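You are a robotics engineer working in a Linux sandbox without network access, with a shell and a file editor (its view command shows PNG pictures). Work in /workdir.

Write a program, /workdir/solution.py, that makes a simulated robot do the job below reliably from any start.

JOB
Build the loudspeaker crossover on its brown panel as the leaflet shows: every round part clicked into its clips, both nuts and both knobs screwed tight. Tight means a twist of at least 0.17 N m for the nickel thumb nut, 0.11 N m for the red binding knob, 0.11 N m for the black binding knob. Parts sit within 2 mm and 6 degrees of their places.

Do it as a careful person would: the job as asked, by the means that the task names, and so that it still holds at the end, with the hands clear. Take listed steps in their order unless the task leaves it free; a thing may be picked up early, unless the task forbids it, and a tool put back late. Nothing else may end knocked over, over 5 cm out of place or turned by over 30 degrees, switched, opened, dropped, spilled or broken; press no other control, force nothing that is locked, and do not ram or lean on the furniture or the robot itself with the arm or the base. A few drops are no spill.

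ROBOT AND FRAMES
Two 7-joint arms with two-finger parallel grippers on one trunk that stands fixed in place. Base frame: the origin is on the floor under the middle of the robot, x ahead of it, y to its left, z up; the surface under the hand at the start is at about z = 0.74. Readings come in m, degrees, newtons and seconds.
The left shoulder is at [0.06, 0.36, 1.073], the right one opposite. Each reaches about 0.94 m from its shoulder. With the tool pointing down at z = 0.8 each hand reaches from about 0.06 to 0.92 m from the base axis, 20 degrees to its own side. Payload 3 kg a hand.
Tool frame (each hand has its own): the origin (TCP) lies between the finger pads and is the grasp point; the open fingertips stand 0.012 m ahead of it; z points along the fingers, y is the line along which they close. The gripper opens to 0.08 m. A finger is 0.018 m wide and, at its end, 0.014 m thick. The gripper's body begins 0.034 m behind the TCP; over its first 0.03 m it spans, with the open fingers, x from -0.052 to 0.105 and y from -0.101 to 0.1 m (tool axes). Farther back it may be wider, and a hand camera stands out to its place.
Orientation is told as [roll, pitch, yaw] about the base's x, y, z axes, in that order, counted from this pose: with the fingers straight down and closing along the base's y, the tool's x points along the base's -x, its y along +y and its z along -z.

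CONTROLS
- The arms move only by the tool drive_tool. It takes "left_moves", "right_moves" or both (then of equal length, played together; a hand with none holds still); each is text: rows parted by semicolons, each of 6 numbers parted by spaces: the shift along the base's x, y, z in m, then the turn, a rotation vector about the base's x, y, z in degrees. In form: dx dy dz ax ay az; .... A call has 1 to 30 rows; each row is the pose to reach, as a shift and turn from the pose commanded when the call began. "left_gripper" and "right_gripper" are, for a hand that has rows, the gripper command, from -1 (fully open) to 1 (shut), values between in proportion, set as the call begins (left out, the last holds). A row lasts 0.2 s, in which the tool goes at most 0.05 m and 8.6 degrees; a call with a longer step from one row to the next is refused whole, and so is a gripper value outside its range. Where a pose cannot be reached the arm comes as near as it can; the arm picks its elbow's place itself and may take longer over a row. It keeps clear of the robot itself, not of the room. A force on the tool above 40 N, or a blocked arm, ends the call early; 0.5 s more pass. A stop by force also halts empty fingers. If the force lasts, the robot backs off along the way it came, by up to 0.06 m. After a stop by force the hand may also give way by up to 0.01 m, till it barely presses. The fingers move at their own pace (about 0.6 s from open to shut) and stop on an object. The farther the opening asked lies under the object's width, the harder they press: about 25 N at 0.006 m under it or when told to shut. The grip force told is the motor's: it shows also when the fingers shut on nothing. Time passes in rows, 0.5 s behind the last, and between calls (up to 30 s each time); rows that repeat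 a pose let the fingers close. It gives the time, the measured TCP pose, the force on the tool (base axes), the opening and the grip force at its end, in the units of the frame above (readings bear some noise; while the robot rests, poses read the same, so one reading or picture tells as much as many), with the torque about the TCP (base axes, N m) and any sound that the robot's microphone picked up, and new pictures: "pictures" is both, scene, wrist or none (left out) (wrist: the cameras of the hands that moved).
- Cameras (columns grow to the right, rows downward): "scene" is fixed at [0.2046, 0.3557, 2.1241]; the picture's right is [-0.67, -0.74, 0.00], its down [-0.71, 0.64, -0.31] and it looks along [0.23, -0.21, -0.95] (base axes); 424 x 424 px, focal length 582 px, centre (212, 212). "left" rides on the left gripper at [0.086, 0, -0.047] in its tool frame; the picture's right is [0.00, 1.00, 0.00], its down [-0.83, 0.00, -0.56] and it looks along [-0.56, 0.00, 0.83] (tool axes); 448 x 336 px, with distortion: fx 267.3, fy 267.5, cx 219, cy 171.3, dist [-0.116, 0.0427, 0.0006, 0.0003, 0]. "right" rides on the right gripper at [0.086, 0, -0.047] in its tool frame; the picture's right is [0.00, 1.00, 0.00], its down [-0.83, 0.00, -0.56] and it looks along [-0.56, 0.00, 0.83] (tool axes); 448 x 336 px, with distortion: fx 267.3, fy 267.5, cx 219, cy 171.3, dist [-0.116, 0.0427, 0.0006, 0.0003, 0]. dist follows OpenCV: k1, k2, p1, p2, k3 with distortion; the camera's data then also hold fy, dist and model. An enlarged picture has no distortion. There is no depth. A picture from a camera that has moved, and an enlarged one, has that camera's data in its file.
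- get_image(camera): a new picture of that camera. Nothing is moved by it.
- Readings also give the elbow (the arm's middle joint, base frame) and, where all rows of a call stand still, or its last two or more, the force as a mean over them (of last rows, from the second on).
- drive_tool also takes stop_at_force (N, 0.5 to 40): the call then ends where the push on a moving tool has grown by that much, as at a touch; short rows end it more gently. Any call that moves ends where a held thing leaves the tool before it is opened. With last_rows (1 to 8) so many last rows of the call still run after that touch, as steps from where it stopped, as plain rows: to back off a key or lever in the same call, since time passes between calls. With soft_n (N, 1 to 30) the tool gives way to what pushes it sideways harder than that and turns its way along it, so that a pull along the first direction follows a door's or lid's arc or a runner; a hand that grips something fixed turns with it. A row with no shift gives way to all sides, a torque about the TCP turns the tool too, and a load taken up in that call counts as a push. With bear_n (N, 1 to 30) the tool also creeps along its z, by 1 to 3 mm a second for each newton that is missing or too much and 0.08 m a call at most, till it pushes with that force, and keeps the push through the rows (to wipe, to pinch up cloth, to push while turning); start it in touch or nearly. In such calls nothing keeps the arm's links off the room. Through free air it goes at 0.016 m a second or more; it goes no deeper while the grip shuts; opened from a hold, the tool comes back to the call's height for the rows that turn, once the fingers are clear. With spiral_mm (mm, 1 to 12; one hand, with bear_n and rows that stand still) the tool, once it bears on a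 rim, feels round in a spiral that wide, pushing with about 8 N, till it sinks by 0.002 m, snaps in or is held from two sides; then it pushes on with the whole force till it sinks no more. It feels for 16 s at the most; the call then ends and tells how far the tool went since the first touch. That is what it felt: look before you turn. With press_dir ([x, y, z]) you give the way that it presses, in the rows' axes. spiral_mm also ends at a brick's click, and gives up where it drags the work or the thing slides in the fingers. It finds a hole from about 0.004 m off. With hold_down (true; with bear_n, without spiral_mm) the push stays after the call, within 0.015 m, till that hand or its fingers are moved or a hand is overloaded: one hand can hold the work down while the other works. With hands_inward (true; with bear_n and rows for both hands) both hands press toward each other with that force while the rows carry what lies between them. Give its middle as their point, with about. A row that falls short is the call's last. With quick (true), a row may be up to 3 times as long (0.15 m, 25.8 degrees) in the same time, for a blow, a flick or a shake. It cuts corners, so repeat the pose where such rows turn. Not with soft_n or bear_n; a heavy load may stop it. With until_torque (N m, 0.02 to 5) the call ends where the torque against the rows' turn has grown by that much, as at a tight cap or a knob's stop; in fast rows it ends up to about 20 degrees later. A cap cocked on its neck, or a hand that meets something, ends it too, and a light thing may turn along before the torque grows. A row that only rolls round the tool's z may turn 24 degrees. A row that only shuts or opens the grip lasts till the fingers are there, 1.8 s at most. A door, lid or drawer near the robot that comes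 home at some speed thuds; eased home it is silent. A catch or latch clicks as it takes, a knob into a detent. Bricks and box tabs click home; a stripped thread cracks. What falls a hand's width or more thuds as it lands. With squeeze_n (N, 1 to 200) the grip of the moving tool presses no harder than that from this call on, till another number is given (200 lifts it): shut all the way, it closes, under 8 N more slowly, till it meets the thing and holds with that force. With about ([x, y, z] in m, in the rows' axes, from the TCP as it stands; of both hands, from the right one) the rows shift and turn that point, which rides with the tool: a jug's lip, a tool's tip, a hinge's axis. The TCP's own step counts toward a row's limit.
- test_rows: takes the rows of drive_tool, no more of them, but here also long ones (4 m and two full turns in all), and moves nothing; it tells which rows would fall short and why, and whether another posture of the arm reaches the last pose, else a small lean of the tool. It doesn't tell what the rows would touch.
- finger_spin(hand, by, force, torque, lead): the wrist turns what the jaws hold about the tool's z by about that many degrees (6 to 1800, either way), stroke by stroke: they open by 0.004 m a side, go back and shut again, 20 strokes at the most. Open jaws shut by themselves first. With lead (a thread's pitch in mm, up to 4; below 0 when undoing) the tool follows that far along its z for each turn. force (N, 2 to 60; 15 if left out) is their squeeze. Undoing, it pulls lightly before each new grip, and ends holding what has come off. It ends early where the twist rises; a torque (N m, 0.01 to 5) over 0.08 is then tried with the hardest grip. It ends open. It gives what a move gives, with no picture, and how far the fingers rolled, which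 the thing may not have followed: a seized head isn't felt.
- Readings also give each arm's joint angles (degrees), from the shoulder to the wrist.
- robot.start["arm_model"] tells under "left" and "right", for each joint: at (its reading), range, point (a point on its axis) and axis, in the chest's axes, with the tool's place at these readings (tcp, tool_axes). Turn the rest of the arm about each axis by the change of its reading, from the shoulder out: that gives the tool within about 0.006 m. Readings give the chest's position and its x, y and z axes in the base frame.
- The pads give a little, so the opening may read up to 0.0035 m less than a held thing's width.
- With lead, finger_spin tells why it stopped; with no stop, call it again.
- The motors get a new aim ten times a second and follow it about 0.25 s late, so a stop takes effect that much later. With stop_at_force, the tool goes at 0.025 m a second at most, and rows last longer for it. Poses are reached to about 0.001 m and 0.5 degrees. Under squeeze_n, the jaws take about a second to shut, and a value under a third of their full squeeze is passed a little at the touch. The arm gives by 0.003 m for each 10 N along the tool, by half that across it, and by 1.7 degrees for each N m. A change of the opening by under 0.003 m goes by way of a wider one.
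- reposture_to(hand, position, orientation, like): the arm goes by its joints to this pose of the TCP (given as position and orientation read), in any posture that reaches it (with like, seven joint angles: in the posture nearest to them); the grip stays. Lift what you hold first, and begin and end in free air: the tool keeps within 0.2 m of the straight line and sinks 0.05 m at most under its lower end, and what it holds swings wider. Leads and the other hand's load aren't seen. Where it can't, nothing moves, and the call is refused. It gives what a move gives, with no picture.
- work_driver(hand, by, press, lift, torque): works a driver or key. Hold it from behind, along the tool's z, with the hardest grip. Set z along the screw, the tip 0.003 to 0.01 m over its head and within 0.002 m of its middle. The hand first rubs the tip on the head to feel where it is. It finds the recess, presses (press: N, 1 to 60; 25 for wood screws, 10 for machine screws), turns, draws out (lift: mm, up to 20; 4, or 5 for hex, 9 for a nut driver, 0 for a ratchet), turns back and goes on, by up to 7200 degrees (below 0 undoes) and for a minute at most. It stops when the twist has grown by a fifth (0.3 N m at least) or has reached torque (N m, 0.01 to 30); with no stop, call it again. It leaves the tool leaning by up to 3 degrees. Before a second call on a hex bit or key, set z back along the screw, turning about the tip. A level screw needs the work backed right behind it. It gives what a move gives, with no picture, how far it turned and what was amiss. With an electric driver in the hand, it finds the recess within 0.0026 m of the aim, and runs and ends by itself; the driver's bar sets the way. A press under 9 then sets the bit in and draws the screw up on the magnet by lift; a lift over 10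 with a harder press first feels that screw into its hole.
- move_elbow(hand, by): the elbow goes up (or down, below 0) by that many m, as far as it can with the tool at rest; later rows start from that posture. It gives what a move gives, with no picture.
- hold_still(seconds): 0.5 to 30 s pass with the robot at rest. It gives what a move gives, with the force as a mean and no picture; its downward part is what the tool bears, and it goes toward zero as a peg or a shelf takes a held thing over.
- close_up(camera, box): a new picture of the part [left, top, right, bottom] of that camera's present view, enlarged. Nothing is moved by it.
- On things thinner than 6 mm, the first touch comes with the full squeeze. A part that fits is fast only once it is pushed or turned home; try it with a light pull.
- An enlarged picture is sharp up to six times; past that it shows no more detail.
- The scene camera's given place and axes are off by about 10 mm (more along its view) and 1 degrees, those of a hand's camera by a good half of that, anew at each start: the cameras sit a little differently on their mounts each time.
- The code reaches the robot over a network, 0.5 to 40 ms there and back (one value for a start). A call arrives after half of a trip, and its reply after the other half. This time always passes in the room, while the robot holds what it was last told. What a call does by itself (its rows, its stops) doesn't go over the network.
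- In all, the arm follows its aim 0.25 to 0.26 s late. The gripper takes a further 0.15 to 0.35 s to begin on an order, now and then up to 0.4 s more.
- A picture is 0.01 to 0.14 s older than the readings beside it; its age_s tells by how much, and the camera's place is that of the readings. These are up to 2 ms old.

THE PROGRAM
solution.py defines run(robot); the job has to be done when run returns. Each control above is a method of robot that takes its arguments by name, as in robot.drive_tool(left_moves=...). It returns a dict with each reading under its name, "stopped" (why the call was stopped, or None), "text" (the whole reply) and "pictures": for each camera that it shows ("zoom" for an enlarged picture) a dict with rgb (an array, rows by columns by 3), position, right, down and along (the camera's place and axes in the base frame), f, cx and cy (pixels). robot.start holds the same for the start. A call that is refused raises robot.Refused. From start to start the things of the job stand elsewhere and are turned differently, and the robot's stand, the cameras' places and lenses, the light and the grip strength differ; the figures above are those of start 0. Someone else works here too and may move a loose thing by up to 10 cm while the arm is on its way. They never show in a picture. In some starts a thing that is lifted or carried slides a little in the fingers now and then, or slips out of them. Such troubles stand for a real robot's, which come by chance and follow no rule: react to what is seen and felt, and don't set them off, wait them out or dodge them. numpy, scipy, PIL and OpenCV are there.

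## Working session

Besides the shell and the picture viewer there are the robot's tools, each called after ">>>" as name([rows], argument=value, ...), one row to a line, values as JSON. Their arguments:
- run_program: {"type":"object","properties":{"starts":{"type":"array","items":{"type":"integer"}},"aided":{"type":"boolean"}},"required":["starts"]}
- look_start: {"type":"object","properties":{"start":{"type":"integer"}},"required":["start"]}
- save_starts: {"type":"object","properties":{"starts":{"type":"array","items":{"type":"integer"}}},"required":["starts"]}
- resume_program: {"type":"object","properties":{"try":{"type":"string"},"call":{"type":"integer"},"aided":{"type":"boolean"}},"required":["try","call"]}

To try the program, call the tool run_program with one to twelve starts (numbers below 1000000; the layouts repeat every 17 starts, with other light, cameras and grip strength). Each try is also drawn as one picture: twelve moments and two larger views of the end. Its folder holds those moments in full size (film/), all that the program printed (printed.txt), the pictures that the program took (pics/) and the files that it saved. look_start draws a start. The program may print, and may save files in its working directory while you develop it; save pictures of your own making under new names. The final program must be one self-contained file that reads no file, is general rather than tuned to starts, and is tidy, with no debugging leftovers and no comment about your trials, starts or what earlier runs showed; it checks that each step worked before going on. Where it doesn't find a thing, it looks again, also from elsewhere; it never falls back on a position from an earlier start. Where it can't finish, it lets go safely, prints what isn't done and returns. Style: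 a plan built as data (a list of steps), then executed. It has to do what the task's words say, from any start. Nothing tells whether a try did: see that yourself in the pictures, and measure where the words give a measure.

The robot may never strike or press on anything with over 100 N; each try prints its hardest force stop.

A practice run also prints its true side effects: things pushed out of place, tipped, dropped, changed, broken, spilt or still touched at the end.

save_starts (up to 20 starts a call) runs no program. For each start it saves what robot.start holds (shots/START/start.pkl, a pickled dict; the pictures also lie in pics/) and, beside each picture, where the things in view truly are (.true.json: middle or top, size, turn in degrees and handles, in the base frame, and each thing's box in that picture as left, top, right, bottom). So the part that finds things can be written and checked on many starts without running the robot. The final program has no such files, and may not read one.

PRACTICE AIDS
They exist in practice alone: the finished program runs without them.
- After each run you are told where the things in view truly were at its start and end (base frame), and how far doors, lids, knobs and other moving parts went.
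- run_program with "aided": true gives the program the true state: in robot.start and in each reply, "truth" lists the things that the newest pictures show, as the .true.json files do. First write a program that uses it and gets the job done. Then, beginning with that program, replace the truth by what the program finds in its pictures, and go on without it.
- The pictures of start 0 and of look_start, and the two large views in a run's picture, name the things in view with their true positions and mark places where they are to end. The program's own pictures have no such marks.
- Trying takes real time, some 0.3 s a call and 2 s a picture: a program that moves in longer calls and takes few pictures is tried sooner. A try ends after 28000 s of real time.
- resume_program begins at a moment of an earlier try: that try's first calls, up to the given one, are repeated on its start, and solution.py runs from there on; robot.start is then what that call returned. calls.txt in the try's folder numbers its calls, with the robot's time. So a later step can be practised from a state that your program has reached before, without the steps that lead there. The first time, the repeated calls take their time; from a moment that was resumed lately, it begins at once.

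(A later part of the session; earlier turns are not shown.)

```bash
cd /workdir; sed -n 1,420p src/f_bench.py
```

```text
# ---------------------------------------------------------------- the work

class Bench:
    """What the robot knows of the work, and the ways in which it looks at it and handles it. Held is the part in the
    working hand, in its tool frame; pegs are where the discs first stood; tried are the grasps of the present step."""

    def __init__(self, robot):
        self.sounds = []
        self.arms = [Arm(robot, side, self.sounds) for side in ('left', 'right')]
        self.panel = self.table = self.held = None
        self.loose, self.pegs, self.phantoms, self.done, self.tried = [], [], [], [], []
        self.chance, self.offsets = np.random.default_rng(0), itertools.cycle((0.02, -0.06, 0.05, -0.02))

    def to_do(self):
        return [step for step in PLAN if step not in self.done]

    def fitted(self):
        return [step.seated(self.panel) for step in self.done]

    def room(self, without=None):
        parts = [part for part in self.loose + self.fitted() if part is not without]
        return Room(self.table, self.table.with_parts(self.table.with_panel(self.panel), parts))

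    def carried(self):
        return self.held.out_of(self.arm.place, self.arm.axes)

    def holds(self):
        """Whether the fingers stand as far apart as the held part is wide."""
        kind, end_on = self.held.kind, abs(self.held.axis[1]) > 0.7
        least, most = (kind.length, math.hypot(kind.length, 2 * kind.radius)) if end_on else (2 * kind.radius,) * 2
        return least - 0.0045 < self.arm.width < most + 0.002

    # ------------------------------------------------------------ getting about

    def cross(self, place, axes, opening=None):
        """Takes the working hand to a pose: straight if the way is free, else over what is in the way. Where it comes
        down near things, it goes slowly and stops at a touch."""
        arm, top, guard = self.arm, -np.inf, {}
        far = np.linalg.norm(np.r_[place - arm.place, turn_between(arm.axes, axes) * MM]) > 0.08
        brisk = far and self.held is None
        if self.table:
            room, poses = self.room(), arm.way(place, axes, 0.004, 3)
            points = np.vstack([BODY, fingers(arm.width), fingers(opening or arm.width)] +
                               ([surface(self.held, 4.0)] if self.held else []))
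            lack = room.sunk(room.highest, poses[:, :3], np.array([leaning(pose) for pose in poses]), points).max(1)
            guard = {'stop_at_force': 8} if lack[-1] > -0.025 else {}
            lack += 0.025 if brisk else 0.015 if far else 0.008
            top = (poses[:, 2] + lack).max() if lack.max() > 0 else top
        if top > arm.place[2]:
            arm.move(np.r_[arm.place[:2], top])
        arm.move(np.r_[place[:2], max(top, place[2])], axes, brisk, opening=opening, **({} if far else guard))
        if top > place[2]:
            arm.move(place, axes, **guard)

    def travel(self, place, axes, opening=None):
        """As cross, and sees to it that the arm comes down to its work with its elbow up and its shoulder unwound."""
        arm, low = self.arm, place[2] < SURVEY_Z - 0.05
        for _ in range(2):
            if low and (abs(arm.joints[2]) > 90 or arm.joints[1] < 0 and arm.place[2] > SURVEY_Z - 0.05):
                self.unwind()
            self.cross(place, axes, opening)
            if not low or abs(arm.joints[2]) < 90:
                break
        if low and abs(arm.joints[2]) > 45:
            arm.raise_elbow()

    def unwind(self):
        arm = self.arm
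        high = np.array([min(arm.place[0], READY[0]), arm.place[1], max(arm.place[2], READY[2])])
        if np.linalg.norm(high - arm.place) > 0.01:
            self.cross(high, arm.axes)
        before = arm.joints  #DEV
        arm.unwind()
        log('unwind', before, arm.joints, arm.place)  #DEV

    def park(self):
        self.cross(PARKED * np.array([1, self.arm.outward, 1]), TOOL_DOWN)

    def use(self, arm):
        if arm is not self.arm:
            self.park()
            self.arm = arm

    # ------------------------------------------------------------ finding things

    def spot_panel(self):
        """The panel's rough place, from high above; the best guess if it shows plainly from nowhere."""
        finds = []
        for ahead, outward in ((0.42, 0.08), (0.5, 0.2), (0.4, -0.05), (0.35, 0.3)):
            self.travel(np.array([ahead, outward * self.arm.outward, 1.05]), TOOL_DOWN)
            finds.append(spot_panel(self.arm.picture()))
            log('spot', round(finds[-1][0], 2), finds[-1][1])  #DEV
            if finds[-1][0] > LEAST:
                break
        match, panel, _ = max(finds, key=lambda find: find[0])
        if match < FAINT:
            raise Trouble('the panel is not to be seen')
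        return panel

    def get_bearings(self):
        """Finds the panel, calibrates each camera on it, and maps the table."""
        self.arm, sights = self.arms[1], []
        for arm in self.arms:
            for attempt in range(4):
                try:
                    self.use(arm)
                    self.panel = calibrate(arm, self.spot_panel() if attempt or self.panel is None else self.panel)
                    sights += self.overlook(self.panel, SURVEY_VIEWS)
                    break
                except MISHAPS as error:
                    print('Trying again: %s.' % error)
                    log('TROUBLE', error, '' if isinstance(error, Trouble) else traceback.format_exc())  #DEV
            else:
                raise Trouble('the %s arm cannot get its bearings' % arm.side)
        self.map_table(sights)
        self.pegs = [part for part in self.loose if part.kind is DISC]

    def overlook(self, middle, stations):
        """Wide views from stations round a place."""
        arm, sights = self.arm, []
        for ahead, outward, yaw in stations:
            if np.abs(arm.joints[[0, 2]]).max() > 120:
                self.unwind()
            axes = attitude(yaw=yaw)
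            place = [min(middle[0] + ahead, self.panel[0] + 0.235), middle[1] + arm.outward * outward, SURVEY_Z]
            self.travel(arm.within_reach(np.array(place), axes), axes)
            sights.append(arm.sight())
        return sights

    def map_table(self, sights):
        self.table = Table(self.panel, sights)
        wanted = Counter(step.kind for step in self.to_do())
        self.loose = self.table.find_parts(self.panel, wanted, self.fitted(), self.phantoms, self.loose)
        self.table.level(self.panel, self.loose + self.fitted())
        log('found', len(self.loose), 'of', sum(wanted.values()), [(p.kind.name[:9], round(p.match, 2)) for p in self.loose if p.match < 0.62])  #DEV
        keep('map', self, sights)  #DEV
        self.table.take([])

    def survey(self):
        """Looks over the whole table anew, each time from somewhat other places."""
        sights, middle = [], self.panel[:2] + [next(self.offsets), self.chance.uniform(-0.02, 0.02)]
        for arm in sorted(self.arms, key=lambda arm: arm is not self.arm):
            self.use(arm)
            sights += self.overlook(middle, SURVEY_VIEWS)
        self.map_table(sights)

    def search_near(self, kind, place):
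        """Looks for one part round the place where it last was."""
        self.table.take(self.overlook(place, SEARCH_VIEWS))
        finds = self.table.find_parts(self.panel, {kind: 1}, self.loose + self.fitted(), self.phantoms)
        log('search', kind.name, place, finds and (finds[0].centre, finds[0].axis, finds[0].match))  #DEV
        self.loose += [part for part in finds if np.linalg.norm(part.centre - place) < 0.25]

    def read_print(self, yaws=(0,)):
        tiles, covers = self.arm.tiles(), self.fitted() + ([self.carried()] if self.held else [])
        panel, count = follow_panel(tiles, self.panel, self.arm.mount, covers, yaws)
        log('track', round(count), ((panel - self.panel) * 1000).round(1), true_panel(panel))  #DEV
        return panel, count

    def track_panel(self):
        """Takes the panel's place anew from the print near the hand; tells whether it was seen about where it was."""
        panel, count = self.read_print()
        steady = count >= 25 and np.linalg.norm((panel - self.panel)[:2]) + 0.1 * abs(panel[3] - self.panel[3]) < 0.0025
        self.panel = panel if steady else self.panel
        return steady

    def find_panel(self):
        """Finds the panel again from farther off."""
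        for anew in (False, True):
            self.panel = self.spot_panel() if anew else self.panel
            self.travel(self.arm.facing(self.panel[:3], 0.2, TOOL_DOWN), TOOL_DOWN)
            panel, count = self.read_print((0, -1.5, 1.5, -3, 3, -5, 5))
            if count >= 60:
                self.panel = panel
                return
        raise Trouble('the print on the panel is not to be seen')

    def look_at(self, part, pose):
        """The part as two close views show it; the hand ends just short of a pose in which it would hold it."""
        arm, sights = self.arm, []
        size = math.hypot(part.kind.radius, part.kind.length / 2)
        room, near = self.room(part), pose.back(0.03 + max(part.kind.length / 2 * abs(part.axis[2]), part.kind.radius))
        sides = near - 0.025 * pose.axes[:, 2] + np.outer([-0.045, 0.045], pose.axes[:, 1])
        axes = np.array([pose.axes] * 2)
        costs = room.crowding(sides, axes, np.full(2, pose.opening)) + arm.strain(sides, axes)
        aside = sides[(costs + np.linalg.norm(sides - arm.place, axis=1)).argmin()]
        aside[2] += max(room.sunk(room.highest, aside[None], axes[:1], BODY).max() + 0.01, 0)
        for place in (arm.within_reach(aside, pose.axes), near):
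            self.travel(place, pose.axes, pose.opening)
            sights.append(Sight(arm.zoom_on(part.centre, size + 0.02), arm.white))
            eye = sights[-1].view.place
            sights[-1].hide([other for other in self.loose + self.fitted() if not overlap(part, other) and
                             np.linalg.norm(other.centre - eye) < np.linalg.norm(part.centre - eye) - 0.005])
        found = close_fit(part, sights, self.table.resting(part.kind))
        log('look', part.kind.name, round(found.match, 2), 'moved', ((found.centre - part.centre) * 1000).round(1), found.axis.round(2), true_error(found))  #DEV
        keep('look', found, sights)  #DEV
        return found

    def check_hold(self):
        """Sees how the part lies between the fingers now."""
        arm, kind = self.arm, self.held.kind
        if not self.holds():
            raise Trouble('the %s has slipped in the fingers' % kind.name)
        sights = [Sight(arm.zoom(IN_HAND_BOX), arm.white)]
        expected, tilt = self.carried(), np.array((0.6, 0.2, 1) if abs(self.held.axis[1]) > 0.7 else (0.2, 1, 0.2))

        def penalty(centres, axes):
            away = np.linalg.norm(centres - expected.centre, axis=1) / MM
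            slant = np.degrees(np.arccos(np.clip(axes @ expected.axis, -1, 1)))
            return np.minimum(0.004 * away ** 2, 0.012 * away) + 0.003 * slant

        def finely(part):
            return refine(part, sights, (1.5, 0.4, 1.5), 5 * tilt, 0.15, penalty, arm.axes)

        found = finely(expected)
        if found.match < SURE:
            wide = refine(expected, sights, (6, 0.4, 4), np.maximum(25 * tilt ** 2, 1), 0.6, penalty, arm.axes, 400)
            found = max(found, finely(wide), key=lambda part: part.match)
        held = found.into(arm.place, arm.axes)
        log('hold', round(found.match, 2), (held.centre * 1000).round(1), 'skew', skew(kind, held.axis).round(1), 'was', (self.held.centre * 1000).round(1), 'w', arm.width, true_error(found))  #DEV
        keep('hold', found, sights)  #DEV
        if found.match > LEAST:
            self.held = held

    # ------------------------------------------------------------ handling things

    def plan_grasp(self, part, step, near=None):
        """The best way to take a part: unlike those that were tried, and like the pose near if one is given."""
        room, seat = self.room(part), step.seated(self.panel)
        usual = [Part(part.kind, depth * UP, AHEAD if part.kind.rod else -UP) for depth in (0.006, 0.011)]
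        seats = {arm: min(best_seat(room, arm, held, seat).cost for held in usual) for arm in self.arms}

        def bias(arm, places, axes):
            costs = 0.7 * (arm is not self.arm) + 0.1 * np.linalg.norm(axes - arm.axes, axis=(1, 2))
            for pose in self.tried:
                closing = axes[..., 1] @ pose.axes[:, 1]
                alike = (closing * (axes[..., 2] @ pose.axes[:, 2])) ** 12
                close = np.exp(-(np.linalg.norm(places - pose.place, axis=1) / 0.007) ** 2)
                costs += (7 + 2 * closing) * alike * close
            if near:
                costs += 3 * np.minimum(np.linalg.norm(axes - near.axes, axis=(1, 2)) + (arm is not near.arm), 1)
            return costs

        return best_grasp(room, self.arms, part, seats, step, bias)

    def choose(self, step):
        """The loose part for a step, and a way to take it; looks for it if none is known."""
        for phantoms in (self.phantoms, []):
            if not any(part.kind is step.kind for part in self.loose):
                self.phantoms = phantoms
                self.survey()
        options = [(part, self.plan_grasp(part, step)) for part in self.loose if part.kind is step.kind]
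        if not options:
            raise Trouble('the %s is nowhere to be seen' % step.kind.name)
        seat = step.seated(self.panel).centre
        return min(options, key=lambda o: o[1].cost + 20 * np.linalg.norm(o[0].centre - seat))

    def take(self, step):
        """Shuts the fingers on the part for a step."""
        part, grasp = self.choose(step)
        for _ in range(3):
            log('grasp', grasp.arm.side, 'cost', round(grasp.cost, 1), grasp.place, np.round(lean_and_yaw(grasp.axes)[0]), np.round(lean_and_yaw(grasp.axes)[1]), 'held', (part.into(grasp.place, grasp.axes).centre * 1000).round(1))  #DEV
            if grasp.cost >= BARRED:
                raise Trouble('the %s is out of reach' % step.kind.name)
            self.use(grasp.arm)
            self.tried.append(grasp)
            found = self.look_at(part, grasp)
            self.loose.remove(part)
            least = max(LIKELY - 0.015 * len(self.tried), LEAST)
            if found.match < least or any(overlap(found, other) for other in self.fitted()):
                self.phantoms.append(part)
                self.search_near(step.kind, part.centre)
                raise Trouble('the %s is not where it was seen' % step.kind.name)
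            part, before = at_rest(found), self.tried.pop()
            self.loose.append(part)
            grasp = self.plan_grasp(part, step, before)
            if grasp.arm is before.arm and np.linalg.norm(turn_between(grasp.axes, before.axes)) < 25:
                break
        self.use(grasp.arm)
        arm, along = self.arm, grasp.axes[:, 2]
        clear = ((grasp.place - surface(part, 3.0)) @ along).max() + FINGERTIP + 0.004
        self.tried.append(grasp)
        self.phantoms += [part] if part.match < SURE else []
        self.travel(grasp.back(clear + 0.012), grasp.axes, grasp.opening)
        arm.settle(grasp.back(clear), grasp.axes, 0.0008)
        met = arm.creep(grasp.place, grasp.axes, along, 0.009, 0.002, 5)
        log('down', met, (arm.axes.T @ (arm.place - grasp.place) * 1000).round(1), arm.force)  #DEV
        if met and (grasp.place - arm.place) @ along > grasp.spare:
            raise Trouble('the fingers met something beside the %s' % step.kind.name)
        if met:
            arm.shift(-0.0007 * along)
        arm.grip(0, squeeze_n=SQUEEZE)
        self.loose.remove(part)
        self.held = squared(part.into(arm.place, arm.axes))
        if not self.holds():
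            width = arm.width
            self.let_go(grasp.opening)
            raise Trouble('the fingers shut to %.0f mm, not on the %s' % (width / MM, step.kind.name))
        self.phantoms = [ghost for ghost in self.phantoms if not overlap(ghost, part)]

    def lift(self):
        """Raises the part that was just taken, and sees how it is held."""
        arm, spot = self.arm, base_to_panel(self.panel, self.carried().centre)[:2]
        on_post = any(np.linalg.norm(spot - post) < 3 for post in POST_HEIGHTS)
        arm.shift(0.012 * unit(UP - arm.axes[:, 2]), pace=0.004, stop_at_force=4 if on_post else 10)
        if arm.reply['stopped'] and self.holds():
            raise Trouble('the %s is caught on something' % self.let_go().kind.name)
        self.check_hold()

    def let_go(self, opening=0):
        """Opens the fingers a little and draws them back; the part is loose again."""
        arm, part = self.arm, self.carried()
        arm.grip(max(arm.width + 0.0075, opening))
        self.held = None
        self.loose.append(part)
        arm.shift(-0.035 * arm.axes[:, 2], pace=0.012)
        return part

    def set_down(self):
        """Puts the held part on the free table, as nearly in its right attitude as the hand can."""
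        arm = self.arm
        rest = best_rest(self.room(), self.arms, arm, self.held, self.panel)
        log('rest', round(rest.cost, 1), rest.place, np.round(lean_and_yaw(rest.axes)[0]), np.round(lean_and_yaw(rest.axes)[1]))  #DEV
        self.travel(rest.place + (0.014 if self.holds() else 0.03) * UP, rest.axes)
        if self.holds():
            self.check_hold()
        part = self.carried()
        drop = part.centre[2] - reach_down(part.kind, part.axis) - TABLE_Z
        arm.creep(arm.place - (drop + 0.002) * UP, rest.axes, -UP, 0.008, 0.0012, 2.5)
        part = self.let_go()
        self.loose[-1] = at_rest(part, 45)
        self.tried = []

    def held_well(self, step):
        """Whether the part lies in the fingers so that it can be fitted."""
        kind, (aside, _, _), axis = self.held.kind, self.held.centre, self.held.axis
        square = abs(skew(kind, axis)) < SQUARE[step.action] and abs(axis[1]) < 0.7
        return square and abs(aside) < (0.007 if kind.rod else 0.003)

    def started(self, step):
        """Whether the held part is already some way into its clips or on its post."""
        part, seat = self.carried(), step.seated(self.panel)
        off = part.centre - seat.centre
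        return np.linalg.norm(off[:2]) < 0.003 and off[2] < step.entry() - 0.002 and abs(part.axis @ seat.axis) > 0.98

    def line_up(self, step):
        """Lifts the held part and brings it just over its clips or its post. Returns the pose at its seat, or None."""
        arm = self.arm
        self.lift()
        for first in (True, False):
            pose = best_seat(self.room(), arm, self.held, step.seated(self.panel))
            if pose.cost > 25 or not self.held_well(step):
                return None
            self.travel(pose.place + (step.entry() + 0.03) * UP, pose.axes)
            if self.track_panel() or not first:
                break
            self.find_panel()
        if step.twist:
            arm.roll(arm.roll_left(1) - 10)
        for height in (0.005, 0.003):
            self.check_hold()
            if not self.held_well(step):
                return None
            pose = next_seat(arm, self.held, step.seated(self.panel))
            arm.settle(pose.place + (step.entry() + height) * UP, pose.axes, 0.0005 if height < 0.004 else 0.002)
        arm.tare()
        return pose

    def clip(self, _, pose):
        """Presses a round part into its clips. Tells whether it was heard to click in."""
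        arm = self.arm
        for force in CLIP_FORCES:
            arm.press(pose.place - 0.006 * UP, pose.axes, force)
            if self.sounds[-1:] == ['snap']:
                break
        log('clip', ((arm.place - pose.place) * 1000).round(1), arm.force, self.sounds)  #DEV
        arm.ease()
        return self.sounds[-1:] == ['snap']

    def slip(self, step, pose):
        """Lowers a part down its post till it rests. Tells whether it was felt to go all the way."""
        arm = self.arm
        arm.press(pose.place - 0.002 * UP, pose.axes, POST_FORCE)
        log('slip', ((arm.place - pose.place) * 1000).round(1), arm.force)  #DEV
        short = arm.place[2] - pose.place[2]
        arm.lift_off()
        log('lifted', round((arm.place[2] - pose.place[2] - short) * 1000, 1), arm.force)  #DEV
        if short > step.entry() - 0.002:
            raise Trouble('the %s missed its post' % step.kind.name)
        return self.holds() and short < 0.003

    def catch_thread(self, step, pose):
        """Presses a nut or knob on its post and turns it, till a light pull finds it fast."""
        arm = self.arm
        for _ in range(3):
            arm.press(pose.place + (THREAD - 0.003) * UP, pose.axes, POST_FORCE - 1)
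            log('start', ((arm.place - pose.place) * 1000).round(1), arm.force, true_part(self.carried()))  #DEV
            if arm.place[2] - pose.place[2] > step.entry() - 0.0005:
                break
            stroke = arm.roll_left(-1)
            turned = arm.roll(-stroke, PITCH * stroke / 360, until_torque=0.1)
            log('first stroke', round(turned), bool(arm.reply['stopped']), ((arm.place - pose.place) * 1000).round(1), arm.force, true_part(self.carried()))  #DEV
            if arm.tug():
                return
            arm.roll(-turned)
        arm.shift(0.01 * UP, pace=0.003, stop_at_force=3)
        raise Trouble('the %s does not catch its thread' % step.kind.name)

    def new_grip(self, step, squeeze):
        """Lets go of a nut or knob on its post, winds the wrist back and takes hold again. Returns the free stroke."""
        arm, kind, seat = self.arm, step.kind, step.seated(self.panel)
        arm.grip(2 * kind.radius + 0.008)
        arm.roll(arm.roll_left(1))
        place = seat.waist() + (FINGERTIP - kind.bite + PITCH) * UP
        arm.settle(place, attitude(yaw=lean_and_yaw(arm.axes)[1]), 0.0007)
        arm.grip(0, squeeze_n=squeeze)
        self.held = seat.into(arm.place, arm.axes)
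```

```bash
cd /workdir; sed -n 420,900p src/f_bench.py
```

```text
        self.held = seat.into(arm.place, arm.axes)
        if not self.holds():
            self.let_go(2 * kind.radius + 0.008)
            raise Trouble('the %s has come off its post' % kind.name)
        return arm.roll_left(-1)

    def tighten(self, step):
        """Turns a seated nut or knob on, to twice the twist that makes it tight or till the fingers slip. Tells
        whether it stands that twist with some to spare."""
        arm = self.arm
        for degrees, margin in ((90, 2.0), (30, 1.15)):
            self.new_grip(step, HARD_SQUEEZE)
            before = arm.joints[6]  #DEV
            arm.roll(-degrees, pace=3, until_torque=margin * step.twist)
            log('tighten', margin, round(arm.joints[6] - before), bool(arm.reply['stopped']), arm.reply[arm.side + '_torque'][2], arm.reply[arm.side + '_finger_force'], true_part(step.seated(self.panel)))  #DEV
            if arm.reply['stopped']:
                return True
        return False

    def screw(self, step, pose):
        """Sets a nut or knob on its post, runs it down stroke by stroke and tightens it. Tells that it is tight."""
        arm = self.arm
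        self.catch_thread(step, pose)
        for _ in range(12):
            stroke = self.new_grip(step, SQUEEZE)
            before = arm.joints[6]  #DEV
            arm.roll(-stroke, PITCH * stroke / 360, until_torque=0.1)
            log('stroke', round(arm.joints[6] - before), bool(arm.reply['stopped']), arm.force, arm.width, arm.reply['stopped'] and true_part(step.seated(self.panel)))  #DEV
            if arm.reply['stopped'] and self.tighten(step):
                return True
        raise Trouble('the %s does not come tight' % step.kind.name)

    def inspect(self, step, pose, felt):
        """Looks whether the part that was just let go sits in its place; more strictly unless it was felt to."""
        part = self.loose[-1]
        found = self.look_at(step.seated(self.panel), pose)
        if not self.track_panel():
            self.find_panel()
        seat = step.seated(self.panel)
        off, slant = (found.centre - seat.centre) / MM, angle_between(found.axis, seat.axis)
        slant = slant if step.kind.sided else min(slant, 180 - slant)
        log('inspect', off.round(1), round(slant, 1), felt)  #DEV
        self.loose.remove(part)
        level = np.all(np.array([off[2], slant]) < np.array(SITS[step.action]) / (1 if felt else 2.5))
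        if found.match > LEAST and level and np.linalg.norm(off) < 4 or felt and FAINT < found.match < LIKELY:
            return
        self.loose.append(found if found.match > LEAST else part)
        raise Trouble('the %s does not sit in its place' % step.kind.name)

    def press_home(self, step):
        """A round part can pop out of its catch and still lie in its place. While the sounds of this step tell of
        one, presses on them with the shut fingertips, the last fitted first."""
        arm, rods = self.arm, [other for other in reversed(self.done) if other.kind.rod]
        for force, other in itertools.product(CLIP_FORCES, rods):
            if self.sounds.count('snap') - self.sounds.count('pop') >= step.kind.rod:
                return
            print('A part has come unclicked; pressing on the %s.' % other.kind.name)
            pose = self.over(other, -other.kind.radius)
            self.travel(pose.place + 0.012 * UP, pose.axes, 0.0)
            arm.tare()
            arm.press(pose.place - 0.006 * UP, pose.axes, force)
            log('press home', other.kind.name, round(pose.cost, 1), ((arm.place - pose.place) * 1000).round(1), arm.force, self.sounds)  #DEV
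            arm.shift(0.04 * UP, pace=0.01)

    def came_off(self, step):
        """Looks closely whether a fitted part has left its place; if so, it is to be fitted again."""
        seat = step.seated(self.panel)
        found = self.look_at(seat, self.over(step))
        log('came off?', found.match, (found.centre - seat.centre) * 1000)  #DEV
        gone = found.match < FAINT or found.match > LIKELY and np.linalg.norm(found.centre - seat.centre) > 0.008
        if gone:
            print('The %s has left its place.' % step.kind.name)
            self.done.remove(step)
            self.loose.append(found)
        return gone

    def review(self):
        """Looks over the finished work, and closely at each uppermost part that does not show in its place."""
        self.table.take(self.overlook(self.panel, SEARCH_VIEWS))
        keep('review', self.fitted()[0], self.table.sights)  #DEV
        for step in [step for step in PLAN if step.action != 'slip']:
            seat = step.seated(self.panel)
            sights = self.table.sights_on(seat.centre)
            log('review', step.kind.name, len(sights), sights and round(refine(seat, sights, 1.0, 3, 0.5).match, 2))  #DEV
            if not sights or refine(seat, sights, 1.0, 3, 0.5).match < LEAST:
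                self.came_off(step)

    def recover(self, step):
        """After a mishap: gets the hand empty and clear."""
        arm = self.arm
        if not self.held:
            arm.shift(-0.02 * arm.axes[:, 2], pace=0.01)
            return
        caught = self.started(step) or arm.shift(0.02 * UP, pace=0.004, stop_at_force=6)['stopped']
        arm.grip(0)
        if arm.width < 0.003:
            part, self.held = self.carried(), None
            self.search_near(part.kind, part.centre * [1, 1, 0] + TABLE_Z * UP)
        elif caught:
            self.let_go()
        else:
            self.set_down()

    def attempt(self, step):
        """One try at a step. A part that is not held well is only set down, to be taken in a better way."""
        self.take(step)
        if self.started(step) and self.held_well(step):
            pose = next_seat(self.arm, self.held, step.seated(self.panel))
            self.arm.tare()
        else:
            pose = self.line_up(step)
        if not pose:
            self.set_down()
            return
        felt = getattr(self, step.action)(step, pose)
        self.let_go()
        if step.twist:
            self.arm.raise_elbow()
        self.inspect(step, self.over(step) if step.twist else pose, felt)
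        self.done.append(step)

    def over(self, step, bite=None):
        """An easy pose of the hand at a part in its place, with the fingertips that far past the part's middle."""
        usual = Part(step.kind, (FINGERTIP - (bite or step.kind.bite)) * UP, AHEAD if step.kind.rod else -UP)
        return best_seat(self.room(), self.arm, usual, step.seated(self.panel))

    def carry_out(self, step):
        """Does one step of the plan and checks it; tries again where it goes wrong."""
        self.tried, troubles, upset = [], [], False
        self.phantoms = [replace(peg, kind=step.kind) for peg in self.pegs if peg.kind is not step.kind]
        self.sounds.clear()
        for _ in range(ATTEMPTS):
            try:
                if upset:
                    self.recover(step)
                    beneath = [other for other in self.done if other.spot == step.spot]
                    if beneath and self.came_off(beneath[-1]):
                        return
                    if len(troubles) % 4 == 0:
                        self.survey()
                upset = False
                if step not in self.done:
                    self.attempt(step)
                if step in self.done:
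                    self.press_home(step)
                    print('The %s is %s.' % (step.kind.name, OUTCOME[step.action]))
                    return
            except MISHAPS as error:
                print('Trying again: %s.' % error)
                log('TROUBLE', error, '' if isinstance(error, Trouble) else traceback.format_exc())  #DEV
                troubles, upset = troubles + [error], True
        raise troubles[-1] if troubles else Trouble('the %s cannot be taken the right way' % step.kind.name)

    def withdraw(self):
        """Sets down or lets go of what the hand may still hold, and takes it clear of the work."""
        ways_out = (lambda: self.held and self.recover(self.to_do()[0]), lambda: self.held and self.let_go(), self.park)
        for way_out in ways_out:
            try:
                way_out()
            except MISHAPS as error:
                print('While withdrawing: %s.' % error)


def at_rest(part, within=6):
    """The part set lying or standing, if it nearly is."""
    for axis in (UP, -UP, unit(part.axis * [1, 1, 0])):
        if angle_between(part.axis, axis) < within:
            sinks = reach_down(part.kind, part.axis) - reach_down(part.kind, axis) if within > 10 else 0
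            return replace(part, centre=part.centre - sinks * UP, axis=axis)
    return part


def squared(held):
    """A part, in the tool frame, as the pads set it when they shut."""
    axis = held.axis if abs(held.axis[1]) > 0.7 else unit(held.axis * [1, 0, 1])
    return replace(held, centre=held.centre * [1, 0, 1], axis=axis)


def run(robot):
    robot = Spy(robot)  #DEV
    bench, turns = Bench(robot), 2 * len(PLAN)
    try:
        bench.get_bearings()
        while bench.to_do() and turns:
            log('STEP', bench.to_do()[0].kind.name, bench.to_do()[0].spot)  #DEV
            bench.carry_out(bench.to_do()[0])
            turns -= 1
            if not bench.to_do():
                bench.review()
    except MISHAPS as error:
        print('Stopped: %s.' % error)
        log(traceback.format_exc())  #DEV
    bench.withdraw()
    left = [step.kind.name for step in bench.to_do()]
    print('Not done: %s.' % ', '.join(left) if left else 'The crossover is built.')
    report(bench)  #DEV
```

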